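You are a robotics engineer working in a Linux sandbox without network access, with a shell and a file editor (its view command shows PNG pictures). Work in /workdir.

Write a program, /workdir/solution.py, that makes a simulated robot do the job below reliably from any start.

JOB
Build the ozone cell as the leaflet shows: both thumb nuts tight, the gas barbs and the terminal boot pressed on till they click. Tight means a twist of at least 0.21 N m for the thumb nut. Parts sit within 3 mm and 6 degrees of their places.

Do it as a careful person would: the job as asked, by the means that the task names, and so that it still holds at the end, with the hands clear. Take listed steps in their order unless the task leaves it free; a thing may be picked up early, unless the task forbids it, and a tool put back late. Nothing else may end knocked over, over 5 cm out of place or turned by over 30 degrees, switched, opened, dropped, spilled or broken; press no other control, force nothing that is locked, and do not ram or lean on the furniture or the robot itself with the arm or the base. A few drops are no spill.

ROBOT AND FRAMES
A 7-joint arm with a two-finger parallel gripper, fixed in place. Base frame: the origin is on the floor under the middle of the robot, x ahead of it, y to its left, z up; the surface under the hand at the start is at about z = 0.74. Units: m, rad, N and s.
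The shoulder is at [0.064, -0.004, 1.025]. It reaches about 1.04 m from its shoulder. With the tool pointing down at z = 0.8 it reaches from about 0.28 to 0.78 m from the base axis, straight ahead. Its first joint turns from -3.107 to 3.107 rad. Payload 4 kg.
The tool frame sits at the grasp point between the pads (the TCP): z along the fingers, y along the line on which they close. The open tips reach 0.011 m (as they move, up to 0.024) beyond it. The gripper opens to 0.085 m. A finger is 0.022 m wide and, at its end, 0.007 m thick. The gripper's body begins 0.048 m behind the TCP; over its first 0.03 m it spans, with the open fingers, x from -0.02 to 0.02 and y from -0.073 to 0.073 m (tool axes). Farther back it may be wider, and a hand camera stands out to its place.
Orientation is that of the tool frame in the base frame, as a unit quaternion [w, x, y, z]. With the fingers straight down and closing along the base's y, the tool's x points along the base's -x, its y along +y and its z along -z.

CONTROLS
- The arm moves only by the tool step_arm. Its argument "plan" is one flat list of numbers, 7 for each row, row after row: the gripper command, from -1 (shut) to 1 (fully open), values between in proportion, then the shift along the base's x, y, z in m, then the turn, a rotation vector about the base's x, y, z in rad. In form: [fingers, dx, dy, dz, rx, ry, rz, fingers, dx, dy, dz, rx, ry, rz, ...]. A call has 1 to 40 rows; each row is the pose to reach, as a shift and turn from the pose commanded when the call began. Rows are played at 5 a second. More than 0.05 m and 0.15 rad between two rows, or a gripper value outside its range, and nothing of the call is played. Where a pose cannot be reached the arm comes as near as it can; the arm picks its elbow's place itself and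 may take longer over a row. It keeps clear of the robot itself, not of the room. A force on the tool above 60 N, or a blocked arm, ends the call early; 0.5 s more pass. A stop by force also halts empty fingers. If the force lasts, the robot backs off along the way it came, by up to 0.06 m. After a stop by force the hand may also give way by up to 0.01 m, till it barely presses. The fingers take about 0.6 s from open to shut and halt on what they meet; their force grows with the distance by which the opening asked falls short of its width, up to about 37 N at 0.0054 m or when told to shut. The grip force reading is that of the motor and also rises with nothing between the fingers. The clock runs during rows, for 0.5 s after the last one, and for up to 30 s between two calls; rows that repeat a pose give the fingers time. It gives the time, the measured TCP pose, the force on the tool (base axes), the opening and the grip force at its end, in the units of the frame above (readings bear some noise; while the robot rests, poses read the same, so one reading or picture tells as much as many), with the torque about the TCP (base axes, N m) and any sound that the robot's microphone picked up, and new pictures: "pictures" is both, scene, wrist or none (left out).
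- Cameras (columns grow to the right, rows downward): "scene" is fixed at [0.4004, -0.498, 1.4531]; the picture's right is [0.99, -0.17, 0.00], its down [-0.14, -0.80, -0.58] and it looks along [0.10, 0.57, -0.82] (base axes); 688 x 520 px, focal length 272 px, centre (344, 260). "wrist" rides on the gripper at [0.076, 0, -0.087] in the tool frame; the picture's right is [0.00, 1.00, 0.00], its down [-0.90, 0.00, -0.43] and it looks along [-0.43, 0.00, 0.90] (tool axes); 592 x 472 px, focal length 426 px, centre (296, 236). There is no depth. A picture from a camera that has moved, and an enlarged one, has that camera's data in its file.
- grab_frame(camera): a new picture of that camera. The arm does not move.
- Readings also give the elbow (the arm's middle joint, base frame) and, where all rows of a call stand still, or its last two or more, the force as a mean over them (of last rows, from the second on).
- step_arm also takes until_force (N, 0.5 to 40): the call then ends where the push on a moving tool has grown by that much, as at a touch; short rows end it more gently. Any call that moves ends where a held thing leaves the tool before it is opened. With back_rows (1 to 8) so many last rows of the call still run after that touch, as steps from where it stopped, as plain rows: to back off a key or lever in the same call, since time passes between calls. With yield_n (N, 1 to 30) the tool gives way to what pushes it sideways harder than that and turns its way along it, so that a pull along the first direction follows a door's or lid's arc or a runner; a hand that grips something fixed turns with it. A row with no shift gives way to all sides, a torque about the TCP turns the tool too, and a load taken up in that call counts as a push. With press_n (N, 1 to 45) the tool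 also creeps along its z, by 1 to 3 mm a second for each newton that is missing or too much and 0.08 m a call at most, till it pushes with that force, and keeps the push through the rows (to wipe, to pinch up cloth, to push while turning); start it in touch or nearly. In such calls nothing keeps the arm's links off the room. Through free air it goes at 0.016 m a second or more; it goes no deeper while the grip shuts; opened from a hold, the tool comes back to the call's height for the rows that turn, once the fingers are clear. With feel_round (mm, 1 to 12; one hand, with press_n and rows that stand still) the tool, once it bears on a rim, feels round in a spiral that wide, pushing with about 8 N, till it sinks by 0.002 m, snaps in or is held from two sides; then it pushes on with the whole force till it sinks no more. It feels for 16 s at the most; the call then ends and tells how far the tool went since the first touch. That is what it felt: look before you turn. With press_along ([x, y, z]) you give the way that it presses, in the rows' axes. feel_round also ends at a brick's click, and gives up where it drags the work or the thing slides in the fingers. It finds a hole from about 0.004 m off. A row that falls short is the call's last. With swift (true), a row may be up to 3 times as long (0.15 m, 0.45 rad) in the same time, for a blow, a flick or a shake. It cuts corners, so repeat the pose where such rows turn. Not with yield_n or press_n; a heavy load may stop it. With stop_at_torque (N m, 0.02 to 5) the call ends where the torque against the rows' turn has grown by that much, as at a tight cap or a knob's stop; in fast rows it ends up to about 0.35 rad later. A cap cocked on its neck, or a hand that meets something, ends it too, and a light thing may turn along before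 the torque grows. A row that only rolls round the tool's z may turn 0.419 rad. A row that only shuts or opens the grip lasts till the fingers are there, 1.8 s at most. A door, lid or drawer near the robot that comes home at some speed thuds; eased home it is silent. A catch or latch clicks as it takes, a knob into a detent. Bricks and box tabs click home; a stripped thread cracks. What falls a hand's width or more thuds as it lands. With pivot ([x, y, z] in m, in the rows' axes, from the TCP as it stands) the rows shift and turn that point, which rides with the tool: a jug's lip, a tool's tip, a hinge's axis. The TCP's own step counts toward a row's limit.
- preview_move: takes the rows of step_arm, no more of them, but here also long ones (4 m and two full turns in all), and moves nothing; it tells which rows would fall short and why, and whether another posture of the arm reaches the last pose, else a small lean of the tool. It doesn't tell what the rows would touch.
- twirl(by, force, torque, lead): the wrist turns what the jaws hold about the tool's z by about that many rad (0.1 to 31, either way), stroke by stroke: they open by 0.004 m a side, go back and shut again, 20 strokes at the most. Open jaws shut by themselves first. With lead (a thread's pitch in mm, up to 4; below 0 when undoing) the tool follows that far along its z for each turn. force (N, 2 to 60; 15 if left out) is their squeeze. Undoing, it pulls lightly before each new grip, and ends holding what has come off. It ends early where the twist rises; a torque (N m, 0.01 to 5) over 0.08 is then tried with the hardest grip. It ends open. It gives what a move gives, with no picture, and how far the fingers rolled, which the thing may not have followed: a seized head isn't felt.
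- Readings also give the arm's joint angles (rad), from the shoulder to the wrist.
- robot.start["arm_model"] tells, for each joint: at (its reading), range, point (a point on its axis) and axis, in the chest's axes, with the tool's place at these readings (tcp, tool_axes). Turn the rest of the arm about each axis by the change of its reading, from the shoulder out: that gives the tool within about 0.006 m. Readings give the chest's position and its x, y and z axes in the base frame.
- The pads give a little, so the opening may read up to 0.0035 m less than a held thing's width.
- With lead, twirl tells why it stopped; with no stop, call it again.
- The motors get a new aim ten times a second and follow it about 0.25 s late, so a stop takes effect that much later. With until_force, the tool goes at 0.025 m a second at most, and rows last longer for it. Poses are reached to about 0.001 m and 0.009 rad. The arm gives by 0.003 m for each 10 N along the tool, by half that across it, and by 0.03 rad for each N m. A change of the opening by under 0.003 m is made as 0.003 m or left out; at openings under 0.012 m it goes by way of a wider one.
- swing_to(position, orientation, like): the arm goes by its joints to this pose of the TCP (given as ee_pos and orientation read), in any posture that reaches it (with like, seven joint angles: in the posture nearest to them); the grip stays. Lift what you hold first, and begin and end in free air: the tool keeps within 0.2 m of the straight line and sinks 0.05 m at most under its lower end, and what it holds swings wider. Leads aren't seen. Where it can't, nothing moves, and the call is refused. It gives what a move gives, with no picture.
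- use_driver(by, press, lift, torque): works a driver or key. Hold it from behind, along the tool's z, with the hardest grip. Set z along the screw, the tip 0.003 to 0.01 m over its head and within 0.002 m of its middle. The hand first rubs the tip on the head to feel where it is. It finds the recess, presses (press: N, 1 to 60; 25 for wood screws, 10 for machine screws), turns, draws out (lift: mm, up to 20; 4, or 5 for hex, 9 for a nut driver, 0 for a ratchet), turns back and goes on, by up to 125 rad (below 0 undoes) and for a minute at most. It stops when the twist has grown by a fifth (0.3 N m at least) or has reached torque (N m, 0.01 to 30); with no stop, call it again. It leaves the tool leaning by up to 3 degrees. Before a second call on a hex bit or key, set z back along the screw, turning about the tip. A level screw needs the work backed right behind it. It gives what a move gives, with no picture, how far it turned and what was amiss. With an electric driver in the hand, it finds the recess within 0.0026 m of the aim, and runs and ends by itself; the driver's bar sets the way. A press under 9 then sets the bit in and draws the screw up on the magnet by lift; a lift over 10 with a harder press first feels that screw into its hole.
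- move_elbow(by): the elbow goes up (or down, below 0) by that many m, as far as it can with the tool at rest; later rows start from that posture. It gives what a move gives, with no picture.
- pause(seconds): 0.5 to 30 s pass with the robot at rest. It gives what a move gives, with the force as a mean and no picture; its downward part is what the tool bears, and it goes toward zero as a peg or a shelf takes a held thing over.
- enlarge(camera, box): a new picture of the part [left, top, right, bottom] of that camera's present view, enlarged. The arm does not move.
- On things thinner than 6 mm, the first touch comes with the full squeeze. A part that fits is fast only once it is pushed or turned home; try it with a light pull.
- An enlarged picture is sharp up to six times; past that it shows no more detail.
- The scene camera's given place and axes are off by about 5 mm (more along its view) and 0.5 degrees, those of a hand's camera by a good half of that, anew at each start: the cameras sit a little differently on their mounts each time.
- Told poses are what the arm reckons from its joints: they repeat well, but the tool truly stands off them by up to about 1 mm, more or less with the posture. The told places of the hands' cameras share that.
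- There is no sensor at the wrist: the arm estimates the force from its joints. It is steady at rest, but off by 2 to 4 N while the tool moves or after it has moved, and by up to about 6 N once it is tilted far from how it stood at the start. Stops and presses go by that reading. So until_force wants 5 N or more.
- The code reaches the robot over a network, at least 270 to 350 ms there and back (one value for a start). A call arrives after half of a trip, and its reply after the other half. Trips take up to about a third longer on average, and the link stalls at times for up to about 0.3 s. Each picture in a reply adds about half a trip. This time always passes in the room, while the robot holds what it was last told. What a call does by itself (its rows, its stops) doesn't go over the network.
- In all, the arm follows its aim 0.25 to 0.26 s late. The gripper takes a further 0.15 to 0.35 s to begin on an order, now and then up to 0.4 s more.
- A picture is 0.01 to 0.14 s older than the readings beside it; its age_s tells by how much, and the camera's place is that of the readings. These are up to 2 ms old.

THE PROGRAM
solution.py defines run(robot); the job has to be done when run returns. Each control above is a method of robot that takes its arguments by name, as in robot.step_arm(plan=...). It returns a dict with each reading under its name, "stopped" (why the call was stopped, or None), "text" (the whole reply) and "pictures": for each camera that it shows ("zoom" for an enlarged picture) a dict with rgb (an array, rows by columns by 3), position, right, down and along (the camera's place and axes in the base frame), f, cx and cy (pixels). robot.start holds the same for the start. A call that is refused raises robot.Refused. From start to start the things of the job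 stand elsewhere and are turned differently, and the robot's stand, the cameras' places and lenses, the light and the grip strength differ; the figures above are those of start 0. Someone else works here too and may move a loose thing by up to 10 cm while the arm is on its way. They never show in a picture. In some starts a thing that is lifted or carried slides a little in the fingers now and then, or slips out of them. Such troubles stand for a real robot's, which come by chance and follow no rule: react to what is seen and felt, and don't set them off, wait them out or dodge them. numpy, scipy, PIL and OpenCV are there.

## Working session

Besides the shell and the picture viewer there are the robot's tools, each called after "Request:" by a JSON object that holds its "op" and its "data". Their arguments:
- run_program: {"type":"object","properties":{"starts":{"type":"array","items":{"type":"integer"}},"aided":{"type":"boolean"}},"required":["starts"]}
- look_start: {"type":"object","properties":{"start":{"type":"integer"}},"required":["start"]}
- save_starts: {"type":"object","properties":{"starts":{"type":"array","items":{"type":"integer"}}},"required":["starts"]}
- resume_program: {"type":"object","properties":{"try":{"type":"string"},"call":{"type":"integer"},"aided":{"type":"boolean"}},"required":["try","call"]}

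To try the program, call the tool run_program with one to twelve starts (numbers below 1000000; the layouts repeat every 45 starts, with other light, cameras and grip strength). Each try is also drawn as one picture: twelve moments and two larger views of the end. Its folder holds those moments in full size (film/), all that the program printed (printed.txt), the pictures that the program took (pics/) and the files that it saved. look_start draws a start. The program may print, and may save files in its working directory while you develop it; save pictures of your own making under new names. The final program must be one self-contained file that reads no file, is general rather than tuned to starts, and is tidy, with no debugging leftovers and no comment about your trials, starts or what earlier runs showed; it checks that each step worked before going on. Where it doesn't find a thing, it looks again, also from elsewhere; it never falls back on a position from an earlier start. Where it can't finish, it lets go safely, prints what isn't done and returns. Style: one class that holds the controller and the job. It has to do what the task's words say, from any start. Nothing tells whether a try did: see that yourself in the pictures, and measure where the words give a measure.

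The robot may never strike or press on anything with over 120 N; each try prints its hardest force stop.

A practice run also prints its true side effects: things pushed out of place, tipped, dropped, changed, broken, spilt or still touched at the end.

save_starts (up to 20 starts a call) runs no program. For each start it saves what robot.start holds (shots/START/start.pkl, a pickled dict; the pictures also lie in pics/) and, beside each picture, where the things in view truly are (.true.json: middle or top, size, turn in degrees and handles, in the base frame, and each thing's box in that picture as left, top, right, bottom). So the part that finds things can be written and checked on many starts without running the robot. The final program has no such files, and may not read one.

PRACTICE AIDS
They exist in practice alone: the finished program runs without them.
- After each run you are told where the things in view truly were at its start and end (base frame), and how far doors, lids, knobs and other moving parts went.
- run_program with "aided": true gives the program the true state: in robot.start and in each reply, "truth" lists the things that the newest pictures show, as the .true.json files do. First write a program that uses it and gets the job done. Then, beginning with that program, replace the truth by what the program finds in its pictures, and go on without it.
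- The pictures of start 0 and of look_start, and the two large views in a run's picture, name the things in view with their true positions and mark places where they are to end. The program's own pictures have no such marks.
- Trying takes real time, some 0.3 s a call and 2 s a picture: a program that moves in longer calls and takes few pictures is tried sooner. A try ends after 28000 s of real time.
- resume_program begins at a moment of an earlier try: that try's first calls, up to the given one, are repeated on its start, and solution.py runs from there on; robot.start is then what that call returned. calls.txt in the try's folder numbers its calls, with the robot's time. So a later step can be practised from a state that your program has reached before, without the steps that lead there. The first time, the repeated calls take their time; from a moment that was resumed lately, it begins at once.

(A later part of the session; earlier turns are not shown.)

```bash
cd /workdir; cat src/20_camera.py src/30_edges.py
```

```text
    # ------------------------------------------------------------------ the hand camera

    def look(self):
        """A new picture of the hand camera. Once calibrated, the arm's readings are brought in line with its place."""
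        picture = self.robot.grab_frame(camera='wrist')['pictures']['wrist']
        if self.built:
            shift = pose(picture['position'] - carry(self.tool, self.on_hand[:3, 3]))
            self.drift, self.aim, self.tool = shift @ self.drift, shift @ self.aim, shift @ self.tool
        return self.prepare(picture, self.tool, self.width)

    @staticmethod
    def told_pose(picture):
        told = pose(picture['position'])
        told[:3, :3] = Rotation.from_matrix(np.c_[picture['right'], picture['down'], picture['along']]).as_matrix()
        return told

    def prepare(self, picture, tool, width):
        rgb = np.asarray(picture['rgb'])
        smooth = cv2.GaussianBlur(rgb.astype(np.float32), (0, 0), 0.7)
        smooth -= 0.5 * smooth.mean(2, keepdims=True)
        grain = np.median(np.linalg.norm(smooth[:, 2:] - smooth[:, :-2], axis=2))
        return SimpleNamespace(rgb=rgb, smooth=smooth, grain=max(1.2, 1.2 * grain), maps=None, f=picture['f'],
                               centre=np.array([picture['cx'], picture['cy']]) - 0.5, told=self.told_pose(picture),
                               tool=tool, screens=[(fingers(width), tool), (BODY, tool)])

    def camera(self, view):
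        return view.told @ self.mount

    def project(self, view, points):
        camera = self.camera(view)
        local = (np.asarray(points) - camera[:3, 3]) @ camera[:3, :3]
        return view.centre + view.f * local[..., :2] / np.maximum(local[..., 2:], 0.005)

    def on_level(self, view, pixels, height):
        """Where the rays through pixels meet a level plane."""
        camera = self.camera(view)
        flat = (np.asarray(pixels, float) - view.centre) / view.f
        rays = flat @ camera[:3, :2].T + camera[:3, 2]
        return camera[:3, 3] + rays * (height - camera[2, 3]) / np.minimum(rays[..., 2:], -0.01)

    def silhouette(self, view, model, where, corner=(0, 0), size=None):
        """The pixels that a model covers, in the whole picture or in a window of it."""
        mask = np.zeros(view.rgb.shape[:2] if size is None else size, np.uint8)
        for hull in model.hulls:
            pixels = (self.project(view, carry(where, hull)) - corner).clip(-2e4, 2e4)
            cv2.fillConvexPoly(mask, cv2.convexHull(np.round(pixels * 8).astype(np.int32)), 1, shift=3)
        return mask

    # ------------------------------------------------------------------ fitting models to pictures

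    @staticmethod
    def distance(model, where, points):
        """The signed distance of points from a model that stands at a pose."""
        x, y, z = np.moveaxis(carry(np.linalg.inv(where), points), -1, 0).astype(np.float32, order='C')
        solids = [(np.sqrt((x - x0) ** 2 + (y - y0) ** 2) - r0 - (r1 - r0) * ((z - z0) / (z1 - z0)).clip(0, 1),
                   np.maximum(z0 - z, z - z1)) for x0, y0, z0, z1, r0, r1 in model.cones.tolist()]
        solids += [[np.maximum(low - value, value - high) for value, (low, high) in zip((x, y, z), box)]
                   for box in model.boxes.tolist()]
        nearest = np.min([np.sqrt(sum(out.clip(0) ** 2 for out in solid)) + np.max(solid, axis=0).clip(None, 0)
                          for solid in solids], axis=0)
        return np.maximum(nearest, np.interp(z, *model.bore.T[::-1]) - np.hypot(x, y)) if len(model.bore) else nearest

    def outline(self, view, model, where, screens=()):
        """Points on the model's edges that the view can see, and their tangents, in the model's frame."""
        eye = carry(np.linalg.inv(where), self.camera(view)[:3, 3])
        circles, lines = {tuple(rim) for rim in model.rims}, []
        for x, y, z0, z1, r0, r1 in model.cones:
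            circles |= {(x, y, z0, r0), (x, y, z1, r1)}
            away = np.hypot(eye[0] - x, eye[1] - y)
            width = r0 + (r1 - r0) * (eye[2] - z0) / (z1 - z0)
            if abs(width) < away:
                for angle in np.arctan2(eye[1] - y, eye[0] - x) + np.array([-1, 1]) * np.arccos(width / away):
                    lines.append([(x + r * np.cos(angle), y + r * np.sin(angle), z) for z, r in ((z0, r0), (z1, r1))])
        for corners in model.hulls[len(model.cones):]:
            lines += [corners[[i, i + bit]] for bit in (1, 2, 4) for i in range(8) if not i & bit]
        points, tangents = [], []
        for x, y, z, r in sorted(circles):
            angles = np.linspace(0, 2 * np.pi, int(500 * r ** 0.5), endpoint=False)
            points.append(np.c_[x + r * np.cos(angles), y + r * np.sin(angles), np.full(len(angles), z)])
            tangents.append(np.c_[-np.sin(angles), np.cos(angles), 0 * angles])
        for start, end in np.array(lines).reshape(-1, 2, 3):
            count = max(2, int(110 * np.linalg.norm(end - start) ** 0.5))
            points.append(start + np.outer((np.arange(count) + 1) / (count + 1), end - start))
            tangents.append(np.tile(unit(end - start), (count, 1)))
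        points, tangents = np.vstack(points), np.vstack(tangents)
        pixels = self.project(view, carry(where, points))
        seen = np.all((pixels > 5) & (pixels < np.array(view.rgb.shape[1::-1]) - 6), axis=1)
        seen &= np.linalg.norm(np.cross(unit(eye - points), tangents), axis=1) > 0.2
        steps = np.cumsum(np.minimum(0.0005 * 1.15 ** np.arange(60), 0.005))
        for other, at in [(model, where), *screens]:
            doubt = seen.copy()
            if other is not model:
                u, v = np.round(pixels[seen]).astype(int).T
                doubt[seen] = cv2.dilate(self.silhouette(view, other, at), np.ones((7, 7)))[v, u] > 0
            rays = carry(where, points[doubt, None] + unit(eye - points[doubt])[:, None] * steps[:, None])
            seen[doubt] = self.distance(other, at, rays).min(1) > (-0.00012 if other is model else 0.0008)
        return points[seen], tangents[seen]

    def normals(self, view, where, points, tangents):
        """The pixels of edge points, and the directions across the edges there."""
        pixels = self.project(view, carry(where, points))
        along = unit(self.project(view, carry(where, points + 1e-4 * tangents)) - pixels)
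        return pixels, along[:, ::-1] * [-1, 1]

    @staticmethod
    def match(view, pixels, normals, reach):
        """For each pixel: how far along its normal the likeliest edge lies, and whether there is one."""
        offsets = np.arange(-reach - 1.5, reach + 1.6, 0.5)
        grid = pixels[:, None] + normals[:, None] * offsets[:, None]
        strip = sum(cv2.remap(view.smooth, (grid + side * normals[:, None, ::-1] * [-1, 1]).astype(np.float32), None,
                              cv2.INTER_CUBIC, borderMode=cv2.BORDER_REPLICATE) for side in (-1, 0, 1)) / 3
        slope = np.linalg.norm(strip[:, 2:] - strip[:, :-2], axis=2)
        before, here, after = slope[:, :-2], slope[:, 1:-1], slope[:, 2:]
        merit = np.sqrt(here) * np.exp(-(offsets[2:-2] / reach) ** 2)
        merit *= (here >= before) & (here > after) & (here > view.grain)
        best = np.arange(len(pixels)), merit.argmax(1)
        fine = 0.25 * (before[best] - after[best]) / np.minimum(before[best] - 2 * here[best] + after[best], -1e-6)
        return offsets[2:-2][best[1]] + fine.clip(-0.5, 0.5), merit[best] > 0

    @staticmethod
    def nudged(model, where, twist, axes):
        """The pose after a shift and a turn about the model's middle, both given in some axes."""
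        middle = carry(where, model.middle)
        return pose(middle + axes @ twist[:3], axes @ twist[3:]) @ pose(-middle) @ where

    def fit(self, views, model, where, spread, axes=np.eye(3), screens=(), reach=4.0, calibrate=False):
        """Moves a model onto the edges in the views; returns its pose and the share of its edges found.

        spread tells how far the pose may be off: shifts and turns along the axes. To calibrate is to
        correct the hand camera's mount as well."""
        spread = np.r_[np.maximum(spread, 1e-7), np.repeat([0.004, 0.008], 3) if calibrate else []]
        moved, support = np.zeros(len(spread)), 0.0
        for step, radius in enumerate(np.maximum(reach * 0.75 ** np.arange(9), 1.5)):
            if step % 4 == 0:
                edges = [self.outline(view, model, where, [*screens, *view.screens]) for view in views]
            rows, misses, found = [], [], []
            for view, (points, tangents) in zip(views, edges):
                if len(points) < 12:
                    continue
                pixels, normals = self.normals(view, where, points, tangents)
                miss, there = self.match(view, pixels, normals, round(2 * radius) / 2)
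                camera, world = self.camera(view), carry(where, points)
                local = (world - camera[:3, 3]) @ camera[:3, :3]
                pull = np.c_[normals, -(normals * local[:, :2]).sum(1) / local[:, 2]] * view.f / local[:, 2:]
                push = pull @ camera[:3, :3].T
                row = [push @ axes, np.cross(world - carry(where, model.middle), push) @ axes]
                rows.append(np.hstack(row + ([-pull, -np.cross(local, pull)] if calibrate else [])))
                misses.append(miss)
                found.append(there)
            if not rows:
                return where, 0.0
            rows, misses, found = np.vstack(rows), np.concatenate(misses), np.concatenate(found)
            change = np.zeros(len(spread))
            for _ in range(4):
                left = misses - rows @ change
                weight = found / (1 + (left / (0.3 * radius)) ** 2) ** 2 * min(1.0, 150 * len(views) / len(rows))
                change = np.linalg.solve(rows.T @ (weight[:, None] * rows) + np.diag(spread ** -2),
                                         rows.T @ (weight * misses) - moved / spread ** 2)
            moved += change
            where = self.nudged(model, where, change[:6], axes)
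            if calibrate:
                self.mount = self.mount @ pose(change[6:9], change[9:])
            support = float(np.mean(found * np.exp(-(misses - rows @ change) ** 2)))
        return where, support

    def seek(self, view, model, where, spread, axes=np.eye(3), screens=()):
        """Like fit, for a pose that may be far off: first tries many poses within the spread."""
        spread = np.asarray(spread, float)
        points, tangents = self.outline(view, model, where, [*screens, *view.screens])
        if len(points) < 12:
            return where, 0.0
        points, tangents = (values[::1 + len(points) // 250] for values in (points, tangents))
        normals = self.normals(view, where, points, tangents)[1]
        middle = carry(where, model.middle)
        arms = carry(where, points) - middle
        dice = np.random.default_rng(0)
        twists = np.vstack([np.zeros(6), dice.normal(size=(5000, 6)) * spread])
        for blur, shrink in ((2, 0.25), (1, 0.1), (0, 0)):
            turns = Rotation.from_rotvec(twists[:, 3:] @ axes.T).as_matrix()
            pixels = self.project(view, middle + (twists[:, :3] @ axes.T)[:, None] + arms @ turns.transpose(0, 2, 1))
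            merit = self.edge_merit(view, pixels, normals, blur)
            merit -= 0.004 * ((twists / np.maximum(spread, 1e-7)) ** 2).sum(1)
            best = twists[np.argsort(-merit)[:25]]
            twists = np.vstack([best, np.repeat(best, 60, axis=0) + dice.normal(size=(1500, 6)) * spread * shrink])
        starts = (where, self.nudged(model, where, best[0], axes))
        return max((self.fit([view], model, start, spread, axes, screens, 3.0) for start in starts), key=second)

    @staticmethod
    def edge_merit(view, pixels, normals, blur):
        """For each row of pixels: how clearly edges with the given normals pass by, within 0, 1 or 2 pixels."""
        if view.maps is None:
            dx, dy = (cv2.Sobel(view.smooth, cv2.CV_32F, k, 1 - k, scale=1 / 8) for k in (1, 0))
            slopes = [np.linalg.norm(dx * np.float32(np.cos(a)) + dy * np.float32(np.sin(a)), axis=2)
                      for a in np.arange(8) * np.pi / 8]
            sharp = [np.tanh((slopes[k] - slopes[k - 4]).clip(0) / (2.5 * view.grain)) for k in range(8)]
            view.maps = [np.array([cv2.blur(cv2.dilate(one, np.ones((size, size))), (size, size)) for one in sharp])
                         for size in (1, 3, 5)]
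        sectors = np.round(np.arctan2(normals[:, 1], normals[:, 0]) * 8 / np.pi).astype(int) % 8
        u, v = (np.round(pixels[..., k]).clip(0, view.rgb.shape[1 - k] - 1).astype(int) for k in (0, 1))
        return view.maps[blur][sectors, v, u].mean(1)
```

```bash
cd /workdir; cat src/40_find.py src/50_arm.py
```

```text
    # ------------------------------------------------------------------ finding things on the mat

    def segment(self, view, screens):
        """Sets the view's colours relative to the mat, and its masks of the mat and of the hand."""
        logs = np.log(cv2.GaussianBlur(view.rgb.astype(np.float32), (0, 0), 0.8) + 8)
        tint = logs[..., [0, 2, 1]] - logs[..., 1:2] * np.float32([1, 1, 0])
        red, blue = tint[..., 0], tint[..., 1]
        green = (red < -0.1) & (red + blue < -0.17) & (blue > red - 0.12) & (blue < 0.05)
        view.tint = tint - (np.median(tint[green], axis=0) if green.mean() > 0.02 else np.float32([-0.22, -0.16, 5]))
        red, blue = view.tint[..., 0], view.tint[..., 1]
        view.hidden = cv2.dilate(sum(self.silhouette(view, *one) for one in [*view.screens, *screens]), np.ones((11, 11))) > 0
        view.mat = (0.8 * red + 0.6 * blue < 0.125) & (np.abs(0.6 * red - 0.8 * blue) < 0.13) & ~view.hidden

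    @staticmethod
    def blobs(view):
        """The contours of patches that aren't mat, as a whole and split up by their colours."""
        red, blue, light = np.moveaxis(view.tint, 2, 0)
        other = ~view.mat & ~view.hidden
        grey = other & (red < 0.36) & (blue > red - 0.27)
        masks = (other, other & ~grey, other & (red > 0.62), grey, grey & (light < -0.35), grey & (light > -0.1),
                 cv2.morphologyEx(grey.astype(np.uint8), cv2.MORPH_OPEN, np.ones((17, 17))))
        for mask in masks:
            mask = cv2.morphologyEx(mask.astype(np.uint8), cv2.MORPH_CLOSE, np.ones((3, 3)))
            contours, family = cv2.findContours(mask, cv2.RETR_CCOMP, cv2.CHAIN_APPROX_NONE)
            yield from (one for k, one in enumerate(contours) if family[0, k, 3] < 0 and cv2.contourArea(one) > 60)

    @staticmethod
    def thing(kind, rest, stand):
        """A thing at rest; its stand is the level frame under its middle."""
        return SimpleNamespace(kind=kind, rest=rest, stand=stand, pose=stand @ RESTS[kind, rest][0], score=0.0, range=1.0)

    def rests(self, kinds):
        """The ways in which things of some kinds may rest."""
        return [key for key in RESTS if key[0] in kinds and (key not in TUMBLED or key[0] in self.fallen)]

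    def guesses(self, view, contour, kinds, least):
        """The things whose colour and silhouette suit a patch."""
        left, top, wide, high = cv2.boundingRect(contour)
        corner, size = (left - wide // 2, top - high // 2), (2 * high, 2 * wide)
        patch = cv2.drawContours(np.zeros(size, np.uint8), [contour - corner], 0, 1, -1)
        v, u = np.add(np.nonzero(patch), np.array(corner)[::-1, None])
        colour = np.median(view.tint[v, u][~view.mat[v, u]], axis=0)
        for kind, rest in self.rests(kinds):
            model, (resting, fold) = SHAPES[kind], RESTS[kind, rest]
            if np.any(colour < COLOURS[kind][0]) or np.any(colour > COLOURS[kind][1]):
                continue
            height = TABLE + carry(resting, model.hulls[-1 if kind != 'base' else -7]).mean(0)[2]
            _, sides, slant = cv2.minAreaRect(np.float32(self.on_level(view, contour[:, 0], height)[:, :2] / MM))
            if not 0.4 < np.hypot(*sides) * MM / (2 * model.radius) < 1.7:
                continue
            aim, tried = self.on_level(view, (u.mean(), v.mean()), height), []
            apart = 10 if (kind, rest) == ('fan', 'upright') or (kind, rest) in TUMBLED else 90
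            for yaw in [0] if fold == ROUND else np.radians(slant + np.arange(0, 360 / fold, apart)):
                stand = pose((*aim[:2], TABLE), (0, 0, yaw))
                for _ in range(3):
                    guess = self.thing(kind, rest, stand)
                    drawn = self.silhouette(view, model, guess.pose, corner, size)
                    mass = cv2.moments(drawn)
                    middle = np.array([mass['m10'], mass['m01']]) / max(mass['m00'], 1) + corner
                    stand = pose(aim - self.on_level(view, middle, height)) @ stand
                guess.score = (drawn & patch).sum() / (drawn | patch).sum() + MIRRORED.get(kind, 0)
                tried.append(guess)
            tried.sort(key=lambda one: -one.score)
            yield from (one for one in tried[:2] if one.score > max(least, tried[0].score - 0.15))

    def settle(self, view, thing):
        """The thing, fitted to the view as it rests, with a score for how well it fits."""
        model, (resting, fold) = SHAPES[thing.kind], RESTS[thing.kind, thing.rest]
        spread = (0.004, 0.004, 0.0005, 0, 0, 0 if fold == ROUND else 0.1)
        away = np.linalg.norm(self.camera(view)[:3, 3] - thing.pose[:3, 3])
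        where, support = (self.seek(view, model, thing.pose, spread) if away < 0.4 and fold < ROUND
                          else self.fit([view], model, thing.pose, spread))
        fitted = self.thing(thing.kind, thing.rest, where @ np.linalg.inv(resting))
        fitted.score, fitted.range = support + thing.score, away
        return fitted

    def overlap(self, one, other):
        """Whether two things can't both be there."""
        if gap(one.stand, other.stand) > SHAPES[one.kind].radius + SHAPES[other.kind].radius:
            return False
        return gap(one.stand, other.stand) < 0.012 or any(
            self.distance(SHAPES[a.kind], a.pose, carry(b.pose, SKINS[b.kind])).min() < -0.0035
            for a, b in ((one, other), (other, one)))

    def spot(self, view, screens=(), kinds=(*PARTS, 'block')):
        """The things that a view shows on the mat."""
        self.segment(view, screens)
        whole = np.pad(~view.hidden[3:-3, 3:-3], 3)
        guesses = [one for contour in self.blobs(view) for one in self.guesses(view, contour, kinds, 0.62)
                   if one.kind != 'barb' or whole[contour[:, 0, 1], contour[:, 0, 0]].all()]
        tried, fits = [], []
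        for guess in sorted(guesses, key=lambda one: -one.score):
            if any((guess.kind, guess.rest) == (one.kind, one.rest) and np.abs(guess.pose - one.pose).max() < 0.1
                   and gap(guess.stand, one.stand) < 0.003 for one in tried):
                continue
            tried.append(guess)
            inside = self.silhouette(view, SHAPES[guess.kind], guess.pose)
            border = cv2.dilate(inside, np.ones((11, 11))) > cv2.dilate(inside, np.ones((5, 5)))
            if view.mat[border].sum() > 0.5 * (border & ~view.hidden).sum() > 0.25 * border.sum():
                fits.append(self.settle(view, guess))
        found = []
        for one in sorted(fits, key=lambda one: -one.score):
            if one.score > 1.4 - MIRRORED.get(one.kind, 0) and not any(self.overlap(one, other) for other in found):
                found.append(one)
        return found

    def level_under(self, point, without=None):
        """The height of the mat, or of a low thing on it, at a place."""
        points = self.obstacles(without)
        under = (np.linalg.norm(points[:, :2] - point[:2], axis=1) < 0.004) & (points[:, 2] < TABLE + 0.026)
        return points[under, 2].max(initial=TABLE)

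    def make_out(self, view, thing):
        """A thing that may lie on or lean against others, as its edges and colour show it near a guess; else None."""
        model, (resting, fold) = SHAPES[thing.kind], RESTS[thing.kind, thing.rest]
        screens, yaw = self.assembly() + self.load(), 0 if fold == ROUND else 0.12
        level = pose((*thing.stand[:2, 3], self.level_under(thing.stand[:3, 3], thing)),
                     (0, 0, np.arctan2(*thing.stand[1::-1, 0]))) @ resting
        flat = self.seek(view, model, level, (0.003, 0.003, 0.0003, 0, 0, yaw), screens=screens)
        leaning = self.seek(view, model, thing.pose, (0.003, 0.003, 0.005, 0.2, 0.2, yaw), screens=screens)
        where, support = leaning if leaning[1] > flat[1] + 0.12 else flat
        shown, whole = (len(self.outline(view, model, where, some)[0]) for some in (screens + view.screens, ()))
        coloured = cv2.inRange(view.tint, *COLOURS[thing.kind])[self.silhouette(view, model, where) > 0]
        points = carry(where, SKINS[thing.kind])
        sunk = min(points[:, 2].min() - TABLE, *(self.distance(*one, points).min() for one in self.assembly()))
        if support < 0.62 or shown < 0.55 * whole or np.mean(coloured > 0) < 0.3 or sunk < -0.004:
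            return None
        found = self.thing(thing.kind, thing.rest, where @ np.linalg.inv(resting))
        found.score, found.range = support + 0.6, np.linalg.norm(self.camera(view)[:3, 3] - where[:3, 3])
        return found

    def scan(self, view, kind):
        """Searches a view from above for the edges of an unknown part that doesn't lie free on the mat."""
        pixels = np.argwhere(cv2.blur(cv2.inRange(view.tint, *COLOURS[kind]), (25, 25))[::3, ::3] > 25)[:, ::-1] * 3
        ground = self.on_level(view, pixels, TABLE + 0.02)
        worth = self.bare[cells(ground)]
        for old in self.things:
            worth &= np.linalg.norm(ground[:, :2] - old.stand[:2, 3], axis=1) > SHAPES[old.kind].radius * (old.kind != 'block')
        pixels, peaks = pixels[worth], []
        for _, rest in self.rests([kind]) if len(pixels) else ():
            resting, fold = RESTS[kind, rest]
            top = TABLE + 0.01 + carry(resting, SHAPES[kind].corners)[:, 2].max()
            for yaw in np.arange(0, 2 * np.pi / fold, 0.27):
                where = pose((*self.on_level(view, view.centre, top)[:2], TABLE + 0.01), (0, 0, yaw)) @ resting
                edges, normals = self.normals(view, where, *self.outline(view, SHAPES[kind], where))
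                few = slice(None, None, 1 + len(edges) // 70)
                merit = self.edge_merit(view, pixels[:, None] + edges[few] - view.centre, normals[few], 2)
                for _ in range(6):
                    best = pixels[merit.argmax()]
                    peaks.append((merit.max(), pose((*self.on_level(view, best, top)[:2], TABLE + 0.01), (0, 0, yaw)), rest))
                    merit[np.abs(pixels - best).max(1) < 12] = 0
        found = [self.make_out(view, self.thing(kind, rest, stand)) for _, stand, rest in sorted(peaks, key=first)[-8:]]
        found = [one for one in found if one and self.bare[cells(one.stand[:3, 3])]
                 and not any(self.overlap(one, old) for old in self.things)]
        return sorted(found, key=lambda one: -one.score)[:1]

    # ------------------------------------------------------------------ the arm

    def note(self, reply):
        turn = Rotation.from_quat(np.roll(reply['orientation'], -1)).as_rotvec()
        self.tool = self.drift @ pose(reply['ee_pos'], turn)
        self.width = reply['gripper_width']
        self.clicks += any(sound in str(reply.get('heard')) for sound in ('snap', 'click'))
        self.reply = reply

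    def holds(self):
        """Whether the fingers bear on the part that they should hold."""
        return abs(self.width - self.held.width) < 0.006 and self.reply['grip_force'] > 1.5

    @staticmethod
    def wrist_offset(tool):
        return tool[:3, 3] - HAND * tool[:3, 2] - SHOULDER

    def joints_for(self, tool, like=np.zeros(7), wary=0.0):
        """The joint angles that reach a pose with the elbow up; the wrist is bent the way nearest to a posture."""
        wrist = self.wrist_offset(tool)
        far = np.linalg.norm(wrist)
        shoulder = np.arccos(np.clip((UPPER_ARM ** 2 + far ** 2 - FOREARM ** 2) / (2 * UPPER_ARM * far), -1, 1))
        elbow = np.arccos(np.clip((far ** 2 - UPPER_ARM ** 2 - FOREARM ** 2) / (2 * UPPER_ARM * FOREARM), -1, 1))
        bearing, slope = np.arctan2(wrist[1], wrist[0]), np.arccos(wrist[2] / far) - shoulder
        hand = (spin(bearing) @ pitch(slope + elbow)).T @ tool
        twist, bend = np.arctan2(hand[1, 2], hand[0, 2]), np.arccos(np.clip(hand[2, 2], -1, 1))
        roll = np.arctan2(hand[2, 1], hand[2, 0])
        postures = [np.array([bearing, slope, 0, elbow, wrapped(flip - twist), sign * bend, wrapped(roll + flip)])
                    for sign, flip in ((1, 0), (-1, np.pi))]
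        return min(postures, key=lambda joints: np.abs(joints - like)[4:] @ (1.2, 0.5, 1)
                   + wary * max(0.0, np.abs(joints[[4, 6]]).max() - 2.7))

    @staticmethod
    def tool_at(joints):
        shoulder = pose(SHOULDER) @ spin(joints[0]) @ pitch(joints[1]) @ spin(-joints[2])
        wrist = lifted(pitch(joints[3]), UPPER_ARM) @ lifted(spin(-joints[4]), FOREARM) @ pitch(joints[5])
        return shoulder @ wrist @ lifted(spin(np.pi - joints[6]), HAND)

    def slack(self, tool, like=np.zeros(7)):
        """How far the arm is from its limits and from a stretched elbow or wrist at a pose, in rad."""
        joints = self.joints_for(tool, like)
        return min(np.min(JOINT_LIMITS - np.abs(joints)), joints[3] - 0.2, abs(joints[5]) - 0.1)

    @staticmethod
    def rows(start, end, stride):
        """Poses on the straight way between two poses, the end included."""
        shift, turn = end[:3, 3] - start[:3, 3], turn_between(start, end)
        count = max(1, int(np.ceil(max(np.linalg.norm(shift) / stride, np.linalg.norm(turn) / 0.14))))
        return [pose(start[:3, 3] + share * shift, share * turn) @ pose(-start[:3, 3]) @ start
                for share in np.arange(1, count + 1) / count]

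    def move(self, *goals, grip=None, stride=0.04, **options):
        """Goes straight from goal to goal; returns why the arm stopped short, or None."""
        self.grip = self.grip if grip is None else min(grip, OPEN)
        rows = [row for start, end in zip((self.aim, *goals), goals) for row in self.rows(start, end, stride)]
        while rows:
            plan = []
            while rows and len(plan) < 7 * 40 and np.linalg.norm(turn_between(self.aim, rows[0])) < 2.8:
                row = rows.pop(0)
                plan += [2 * self.grip / OPEN - 1, *(row[:3, 3] - self.aim[:3, 3]), *turn_between(self.aim, row)]
            self.note(self.robot.step_arm(plan=[float(value) for value in plan], **options))
            if self.reply['stopped']:
                self.aim = self.tool
                return self.reply['stopped']
            self.aim = row
        return None

    def obstacles(self, without=None):
        """Points on all known things."""
        known = [(one.kind, one.pose) for one in self.things if one is not without]
        known += [(one.kind, self.cell @ one.place) for one in self.built]
        return np.vstack([self.snags] + [carry(where, SKINS[kind]) for kind, where in known])

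    def room(self, model, where, points):
        """How near a model comes to some points, up to 0.02 m."""
        local = (points - where[:3, 3]) @ where[:3, :3]
        near = np.all((local > model.corners.min(0) - 0.02) & (local < model.corners.max(0) + 0.02), axis=1)
        return float(self.distance(model, np.eye(4), local[near]).min(initial=0.02))

    def clearances(self, tool, opening, points, load=None):
        """The room round the fingers with their load, round the rest of the hand, and above the clutter."""
        front = [(fingers(opening), tool)] + ([(SHAPES[load.kind], tool @ load.pose)] if load else [])
        tips = np.vstack([carry(where, model.corners) for model, where in front])
        outside = np.vstack([tips, carry(tool, BODY_SKIN)])
        heights, under = self.clutter[cells(outside)], points[points[:, 2] > tips[:, 2].min() - 0.001]
        return np.array([min(self.room(*one, under) for one in front),
                         min(self.room(model, tool, points) for model in (BODY, CAMERA)),
                         (outside[:, 2] - TABLE - heights)[heights > 0].min(initial=0.02)])

    def passage(self, tool, points):
        """The clearances of the hand on its way, and its height above all that may stand on the mat unnoticed."""
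        opening = self.held.width + PLAY if self.held else self.grip
        ends = [carry(tool, fingers(opening).corners), carry(tool, BODY_SKIN)]
        ends += [carry(tool @ self.held.pose, SHAPES[self.held.kind].corners)] if self.held else []
        return np.r_[self.clearances(tool, opening, points, self.held), np.vstack(ends)[:, 2].min() - TABLE - 0.075]

    def raised(self, tool, level, radius):
        """A pose brought up to a level, and drawn in toward the shoulder to a radius and to within reach."""
        far, bearing = polar(tool[:3, 3])
        tool = pose(around(min(far, radius), bearing, max(level, tool[2, 3])) - tool[:3, 3]) @ tool
        wrist = self.wrist_offset(tool)
        excess = max(0.0, 1 - np.sqrt(0.715 ** 2 - min(wrist[2], 0.65) ** 2) / np.hypot(*wrist[:2]))
        return pose((*(-excess * wrist[:2]), 0)) @ tool

    def route(self, goal):
        """The lowest clear way to a pose: the poses on the way out, the postures of a swing, the poses on the way in."""
        points, now = self.obstacles(), np.array(self.reply['joint angles'])
        then, top = self.joints_for(goal, now, wary=50), max(self.aim[2, 3], goal[2, 3])
        enough = np.min([np.full(4, 0.017), self.passage(self.aim, points), self.passage(goal, points)], axis=0) - 0.002
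        detours = [(top + rise, 0.66) for rise in np.arange(-1, 6) * 0.03]
        detours += [(level, radius) for radius in (0.56, 0.46) for level in (1.0, 1.08, 1.16, 1.24)]
        ways = []
        for detour in (None, *detours):
            out, back = ([tool] + [self.raised(tool, detour[0], radius) for radius in (1.0, detour[1])] if detour
                         else [tool] for tool in (self.aim, goal))
            start, end = self.joints_for(out[-1], now), self.joints_for(back[-1], then)
            postures = np.linspace(start, end, 3 + int(np.max(np.abs(end - start) / JOINT_STRIDES)))
            straight = [(row, like) for legs, like in ((out, now), (back, then))
                        for leg in zip(legs, legs[1:]) for row in self.rows(*leg, 0.03)]
            rooms = [self.passage(tool, points) - enough
                     for tool in (*(row for row, _ in straight), *map(self.tool_at, postures))]
            cramped = min((self.slack(*one) for one in straight), default=0.0)
            ways.append((min(np.min(rooms), 0.05 * (cramped + 0.1)), out[1:], postures, back[::-1]))
            if ways[-1][0] >= 0:
                break
        return max(ways, key=first)[1:]

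    def travel(self, goal, grip=None):
        """Goes to a pose in free air; gives up on the way only when its load has slipped out."""
        if grip is not None and grip != self.grip:
            self.move(self.aim, grip=grip)
        for _ in range(3):
            out, postures, (end, *back) = self.route(goal)
            stop = self.move(*out) or self.swing(postures, end) or self.move(*back)
            if not stop or self.held and not self.holds():
                return
        raise RuntimeError(f'the arm cannot go its way ({stop})')

    def swing(self, postures, goal):
        """Goes through postures by the joints, in as many swings as it takes to keep to them."""
        tools = [self.tool_at(joints) for joints in postures]
        places = np.array([tool[:3, 3] for tool in tools])
        astray = np.linalg.norm(places - np.linspace(places[0], places[-1], len(places)), axis=1).max()
        if np.abs(postures[-1] - self.reply['joint angles']).max() < 0.15:
            return self.move(goal)
        if len(postures) < 5 or astray < 0.15 and places[:, 2].min() > places[[0, -1], 2].min() - 0.03:
            try:
                orientation = np.roll(Rotation.from_matrix(goal[:3, :3]).as_quat(), 1)
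                self.note(self.robot.swing_to(position=(goal - self.drift)[:3, 3].tolist(),
                                              orientation=orientation.tolist(), like=postures[-1].tolist()))
                self.aim = self.tool if self.reply['stopped'] else goal
                return self.reply['stopped']
            except self.robot.Refused:
                if len(postures) < 5:
                    return self.move(*tools[1:-1], goal)
        half = len(postures) // 2
        return self.swing(postures[:half + 1], tools[half]) or self.swing(postures[half:], goal)
```

```bash
cd /workdir; cat src/60_world.py src/70_plan.py
```

```text
    # ------------------------------------------------------------------ keeping track of the things

    def assembly(self, cell=None):
        """The models of the base and the parts on it, with their poses."""
        return [(SHAPES[one.kind], (self.cell if cell is None else cell) @ one.place) for one in self.built]

    def known(self, kind):
        return [one for one in self.things if one.kind == kind]

    def forget(self, *gone):
        self.things = [one for one in self.things if not any(one is other for other in gone)]

    def observe(self, view):
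        """Forgets the things that a view shows to be gone and adds those it shows; returns the latter."""
        found = self.spot(view, self.assembly() + self.load())
        for old in list(self.things):
            inside = self.silhouette(view, SHAPES[old.kind], old.pose) > 0
            pixel = self.project(view, old.stand[:3, 3])
            if np.all((pixel > 10) & (pixel < np.array(view.rgb.shape[1::-1]) - 10)) and view.mat[inside].mean() > 0.7:
                self.forget(old)
        for new in found:
            rivals = [old for old in self.things if self.overlap(new, old)]
            if all(new.score - 0.5 * new.range > old.score - 0.5 * old.range - 0.15 * (new.kind == old.kind)
                   for old in rivals):
                self.forget(*rivals)
                self.things.append(new)
        return found

    def load(self):
        return [(SHAPES[self.held.kind], self.tool @ self.held.pose)] if self.held else []

    def look_down(self, radius, bearing, height):
        """A view straight down from a place of the camera."""
        tool = hand_pose((0, 0, 0), bearing, 0.44)
        self.travel(pose(around(radius, bearing, height) - (tool @ self.on_hand)[:3, 3]) @ tool,
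                    None if self.held else OPEN)
        return self.look()

    def survey(self):
        """Finds the cell's base, calibrates the camera on it, and finds everything else."""
        views = []
        for radius, bearings in ((0.57, np.linspace(1, -1, 7)), (0.42, np.linspace(-1, 1, 7))):
            views += [self.look_down(radius, bearing, 1.35) for bearing in bearings]
            bases = [one for view in views for one in self.spot(view, kinds=('base',)) if one.score > 1.4]
            if bases:
                break
        else:
            raise RuntimeError('the base of the cell is not to be seen')
        self.cell = max(bases, key=lambda one: one.score).pose
        close = self.calibrate()
        self.built = [SimpleNamespace(kind='base', place=np.eye(4))]
        for view in views + close:
            self.observe(view)
        self.map_clutter(views)

    def calibrate(self):
        """Fits the base and the camera's mount to views from four sides; returns the views."""
        views = []
        for height in (0.98, 1.01):
            bearing = polar(self.cell[:3, 3])[1]
            for heading in np.array([-2.36, -0.79, 0.79, 2.36]) * (-1 if views else 1):
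                self.travel(hand_pose((*self.cell[:2, 3], height), bearing + heading, 0), OPEN)
                views.append(self.look())
            self.mount = np.eye(4)
            self.cell = pose((0, 0, TABLE - self.cell[2, 3])) @ self.cell
            for reach in (14, 8, 4, 2.5):
                self.cell, support = self.fit(views, SHAPES['base'], self.cell, (0.004, 0.004, 0.0003, 0.001, 0.001, 0.03),
                                              reach=reach, calibrate=True)
            if support > 0.6:
                self.on_hand[:3, 3] = np.mean([(np.linalg.inv(view.tool) @ view.told)[:3, 3] for view in views], axis=0)
                return views
        raise RuntimeError('the base of the cell does not look as it should')

    def map_clutter(self, views):
        """Takes the far places where no view shows the mat or a known thing for rising obstacles."""
        ground = np.moveaxis(around(*np.meshgrid(RADII, BEARINGS, indexing='ij'), TABLE), 0, -1)
        free = np.zeros(self.clutter.shape, bool)
        for view in views:
            mask = view.mat.astype(np.uint8)
            for model, where in self.assembly() + [(SHAPES[one.kind], one.pose) for one in self.things]:
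                mask |= cv2.dilate(self.silhouette(view, model, where), np.ones((9, 9)))
            mask = cv2.morphologyEx(mask, cv2.MORPH_OPEN, np.ones((5, 5)))
            free |= cv2.remap(mask, self.project(view, ground).astype(np.float32), None, cv2.INTER_NEAREST) > 0
        self.bare = cv2.erode(cv2.morphologyEx(np.uint8(free), cv2.MORPH_CLOSE, np.ones((3, 3))), np.ones((9, 11))) > 0
        taken = cv2.morphologyEx(np.uint8(~free & (RADII[:, None] > 0.64)), cv2.MORPH_OPEN, np.ones((4, 3)))
        heights = np.zeros(taken.shape, np.float32)
        for row in range(1, len(RADII)):
            heights[row] = taken[row] * np.clip(heights[row - 1] + 1.6 * (RADII[1] - RADII[0]), 0.05, 0.3)
        self.clutter = cv2.dilate(heights, np.ones((1, 5)))

    @staticmethod
    def lookouts(near):
        """Three places of the camera from which to look at what lies near a pose."""
        radius, bearing = polar(near[:3, 3])
        return [(np.clip(radius + out, 0.38, 0.68), bearing + aside, 1.2)
                for out, aside in ((0, 0), (-0.08, 0.2), (0.06, -0.2))]

    def search(self, kind, near=None):
        """Looks for one more part of a kind near a pose and the cell and, where none is known, all over the mat."""
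        count = len(self.known(kind))
        places = [place for some in zip(*(self.lookouts(one) for one in (near, self.cell) if one is not None))
                  for place in some]
        for radius, height, views in () if count else ((0.57, 1.35, 7), (0.64, 1.18, 9), (0.42, 1.18, 7)):
            places += [(radius, bearing, height) for bearing in np.linspace(1.05, -1.05, views) * (-1) ** (views == 9)]
        for place in places:
            view = self.look_down(*place)
            self.observe(view)
            if len(self.known(kind)) <= count:
                self.things += self.scan(view, kind)
            if len(self.known(kind)) > count:
                return
        if not self.known(kind):
            raise RuntimeError(f'no {kind} is to be seen')

    def find_cell(self):
        """Finds the cell's base again, in case it has been moved."""
        radius, bearing = polar(self.cell[:3, 3])
        for out, aside in ((-0.06, 0), (0, 0), (-0.06, 0.2), (-0.06, -0.2), (0.04, 0.15), (0.04, -0.15)):
            view = self.look_down(np.clip(radius + out, 0.4, 0.64), bearing + aside, 1.3)
            self.segment(view, self.load())
            guesses = [one.pose for contour in self.blobs(view) for one in self.guesses(view, contour, ('base',), 0.45)]
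            fits = []
            for where in [self.cell, *guesses]:
                for spread in (0.008, 0.001):
                    screens = self.assembly(where)[1:] + self.load()
                    where, support = self.seek(view, SHAPES['base'], where, np.array([1, 1, 0, 0, 0, 10]) * spread,
                                               screens=screens)
                fits.append((support, where))
            support, where = max(fits, key=first)
            if support > 0.55:
                self.cell = where
                self.observe(view)
                return
        raise RuntimeError('the base of the cell is not to be seen')

    # ------------------------------------------------------------------ choosing how to hold a part

    def grasps(self, thing, lean, for_cell):
        """The tool's poses for taking a thing at a lean, each with the thing's width between the pads.

        For the cell, a part is held by its upper end and must be fit to be stood up with the camera above it."""
        handling, fold = PARTS[thing.kind], RESTS[thing.kind, thing.rest][1]
        hand = hand_pose((0, 0, 0), 0, lean)
        for turn in np.linspace(0, 2 * np.pi, max(fold, 4), endpoint=False):
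            stand = thing.stand @ spin(turn)
            lie = np.linalg.inv(stand) @ thing.pose
            length, width, _ = np.ptp(carry(lie, SHAPES[thing.kind].corners), axis=0)
            crosswise = abs(lie[1, 2]) > 0.5 or abs(width - handling.width) > 0.008
            if width + PLAY > OPEN or for_cell and crosswise:
                continue
            width = handling.width if for_cell or fold == ROUND else width
            low, high, bearing = fingertip(hand, width)
            height = (handling.cover if thing.rest == 'upright' else 0.0016) - low[2]
            if not for_cell or thing.rest == 'upright':
                shifts = np.array([0] if for_cell or fold == ROUND else [0, 1, -1]) * max(0.007, length / 4) - bearing[0]
            elif hand[:3, 2] @ lie[:3, 2] < 0.01 and hand[:3, 0] @ lie[:3, 2] > 0:
                shifts = [lie[0, 3] + handling.cover - min(low[0], high[0])]
            else:
                shifts = []
            yield from ((stand @ pose((shift, 0, height)) @ hand, width) for shift in shifts)

    def effort(self, tool, hover, width, points):
        """How awkward it is to work at a pose that is reached from a hover; infinite where it can't be done."""
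        way = [lifted(tool, height) for height in np.arange(0, hover[2, 3] - tool[2, 3], 0.025)] + [hover]
        like, slack, rooms = self.joints_for(hover), np.inf, np.full(3, 0.02)
        body, tips = (carry(tool, some)[:, 2].min() - TABLE for some in (BODY_SKIN, fingers(width).corners))
        for on_way in way:
            slack = min(slack, self.slack(on_way, like))
            if slack < 0.05 or body < 0.012 or tips < 0.001:
                return np.inf
        for on_way in way:
            rooms = np.minimum(rooms, self.clearances(on_way, width + PLAY, points) - (0, 0.005, 0))
            if min(rooms[:2]) < 0.0005:
                return np.inf
        return max(0.0, 0.08 / slack - 0.3) + np.sum((0.008 / rooms[:2] - 0.7).clip(0)) + max(0.0, -150 * rooms[2])

    def easiest(self, options, width, points):
        """Of some options (cost, tool, hover, result): the least cost with the effort added, and its result."""
        best = (np.inf, None)
        for cost, tool, hover, result in sorted(options, key=first):
            if cost < best[0]:
                best = min(best, (cost + self.effort(tool, hover, width, points), result), key=first)
        return best

    @staticmethod
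    def hover_over(tool, step):
        """The pose from which a step's part and its seat can be seen, before the tool sets it there."""
        back = unit(np.cross(tool[:3, 1], (0, 0, 1))) * (0.03 if step.kind != 'fan' else 0)
        return pose(back + (0, 0, step.clear + 0.02 - step.height)) @ tool

    def release_pose(self, tool, step):
        """Where a part is let go: a seal once it is on the rod, a ring as low as it can be brought, else at its place."""
        if step.kind == 'seal':
            return lifted(tool, step.bite - 0.02 - step.height)
        if step.kind in RINGS:
            rod = carry(self.cell, [(0, 0, z) for z in np.arange(0.02, 0.1521, 0.004)])
            for height in np.arange(0, 0.1, 0.004):
                if min(self.room(model, lifted(tool, height), rod) for model in (BODY, CAMERA)) > 0.013:
                    return lifted(tool, height)
        return tool

    def placing(self, held, step, points):
        """The least effort for setting a held part into the cell, and the goal for it."""
        fold, options = RESTS.get((held.kind, 'upright'), (None, ROUND))[1], []
        for turn in np.linspace(0, 2 * np.pi, fold, endpoint=False):
            goal = self.cell @ step.place @ spin(turn)
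            tool = goal @ np.linalg.inv(held.pose)
            options.append((0.25 * abs(self.joints_for(tool)[6]), self.release_pose(tool, step),
                            self.hover_over(tool, step), goal))
        return self.easiest(options, held.width, points)

    def tamping(self, step, goal, rise):
        """The tool's pose with the fingertips on a part that is home, and how far above that pose it has to stop."""
        opening, points = PARTS[step.kind].tamp, self.obstacles()
        top = goal[:3, 3] + (0, 0, SHAPES[step.kind].corners[:, 2].max())
        hands = [goal @ hand_pose((0, 0, 0), heading, lean) for lean in LEANS if lean >= 0
                 for heading in np.linspace(0, 2 * np.pi, 4 if step.kind in ('head', 'fan') else 36, endpoint=False)]
        tools = [pose(top - fingertip(hand, opening)[2]) @ hand for hand in hands]
        costs = [2 * np.arccos(-tool[2, 2].clip(-1, 1)) + 0.3 * np.linalg.norm(turn_between(self.aim, tool)) for tool in tools]
        for short in np.arange(0, max(rise, MM), 0.015):
            effort, tool = self.easiest([(cost, lifted(tool, short), self.hover_over(tool, step), tool)
                                         for cost, tool in zip(costs, tools)], opening, points)
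            if effort < np.inf:
                return tool, short
        raise RuntimeError(f'there is no room to press the {step.kind} home')

    def parkings(self, held, rest, points):
        """The options for putting a held part down where it is easy to take, the cheapest first."""
        options = []
        for radius in (0.48, 0.42, 0.54, 0.6, 0.36):
            for bearing in np.arange(-0.9, 0.91, 0.1):
                spot = around(radius, bearing, TABLE)
                space = np.linalg.norm(points[::7, :2] - spot[:2], axis=1).min() - SHAPES[held.kind].radius
                cost = 30 * max(0.0, 0.07 - space) + np.linalg.norm(spot - held.origin) + 3 * abs(radius - 0.48)
                for turn in np.arange(-3, 5) * np.pi / 4 if space > 0.02 and self.bare[cells(spot)] else ():
                    parked = self.thing(held.kind, rest, pose(spot, (0, 0, bearing + np.pi + turn)))
                    tool = parked.pose @ np.linalg.inv(held.pose)
                    options.append((cost + 0.5 * abs(turn) * (rest == 'lying') + 0.1 * abs(self.joints_for(tool)[6]),
                                    tool, lifted(tool, HOVER), parked))
        return sorted(options, key=first)[:120]

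    def hold(self, thing, tool, width):
        """A thing as the fingers hold it once they have shut on it at a pose."""
        where = np.linalg.inv(tool) @ thing.pose
        where[1, 3] -= carry(where, SHAPES[thing.kind].middle)[1]
        return SimpleNamespace(kind=thing.kind, pose=where, width=width, rest=thing.rest, origin=thing.stand[:3, 3])

    def plan(self, thing, step, may_park=True):
        """The best way to take a thing: for its place in the cell, else to stand it up or to lay it down elsewhere.

        The plan's rest is how the thing is put down, None for the cell. Where room is short, the fingers come
        down a little to one side."""
        points, best = self.obstacles(thing), SimpleNamespace(effort=np.inf)
        uses = [(None, True, 0)] + [(thing.rest, for_cell, 6) for for_cell in (False, True)] * may_park
        uses += [('upright', True, 3.5)] * (may_park and thing.rest == 'lying' and thing.kind in ('tube', 'fan'))
        for aside, (rest, for_cell, detour), lean in product((0, 0.003, -0.003), uses, LEANS):
            cost = detour + 3 * abs(lean) + 1000 * abs(aside)
            grasps = self.grasps(thing, lean, for_cell) if cost < best.effort else ()
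            grasps = [(tool @ pose((0, aside, 0)), width) for tool, width in grasps]
            options = [(cost + 0.15 * np.linalg.norm(turn_between(self.aim, tool)) + 0.1 * abs(self.joints_for(tool)[6])
                        + 20 * gap(tool, thing.stand) * bool(rest)
                        + self.effort(tool, lifted(tool, HOVER), width, points), tool, width) for tool, width in grasps]
            for effort, tool, width in sorted(options, key=first)[:2]:
                if effort < best.effort:
                    held = self.hold(thing, tool, width)
                    more, goal = (self.easiest(self.parkings(held, rest, points), width, points) if rest
                                  else self.placing(held, step, points))
                    if effort + more < best.effort:
                        best = SimpleNamespace(effort=effort + more, tool=tool, width=width, goal=goal, rest=rest)
        return best
```

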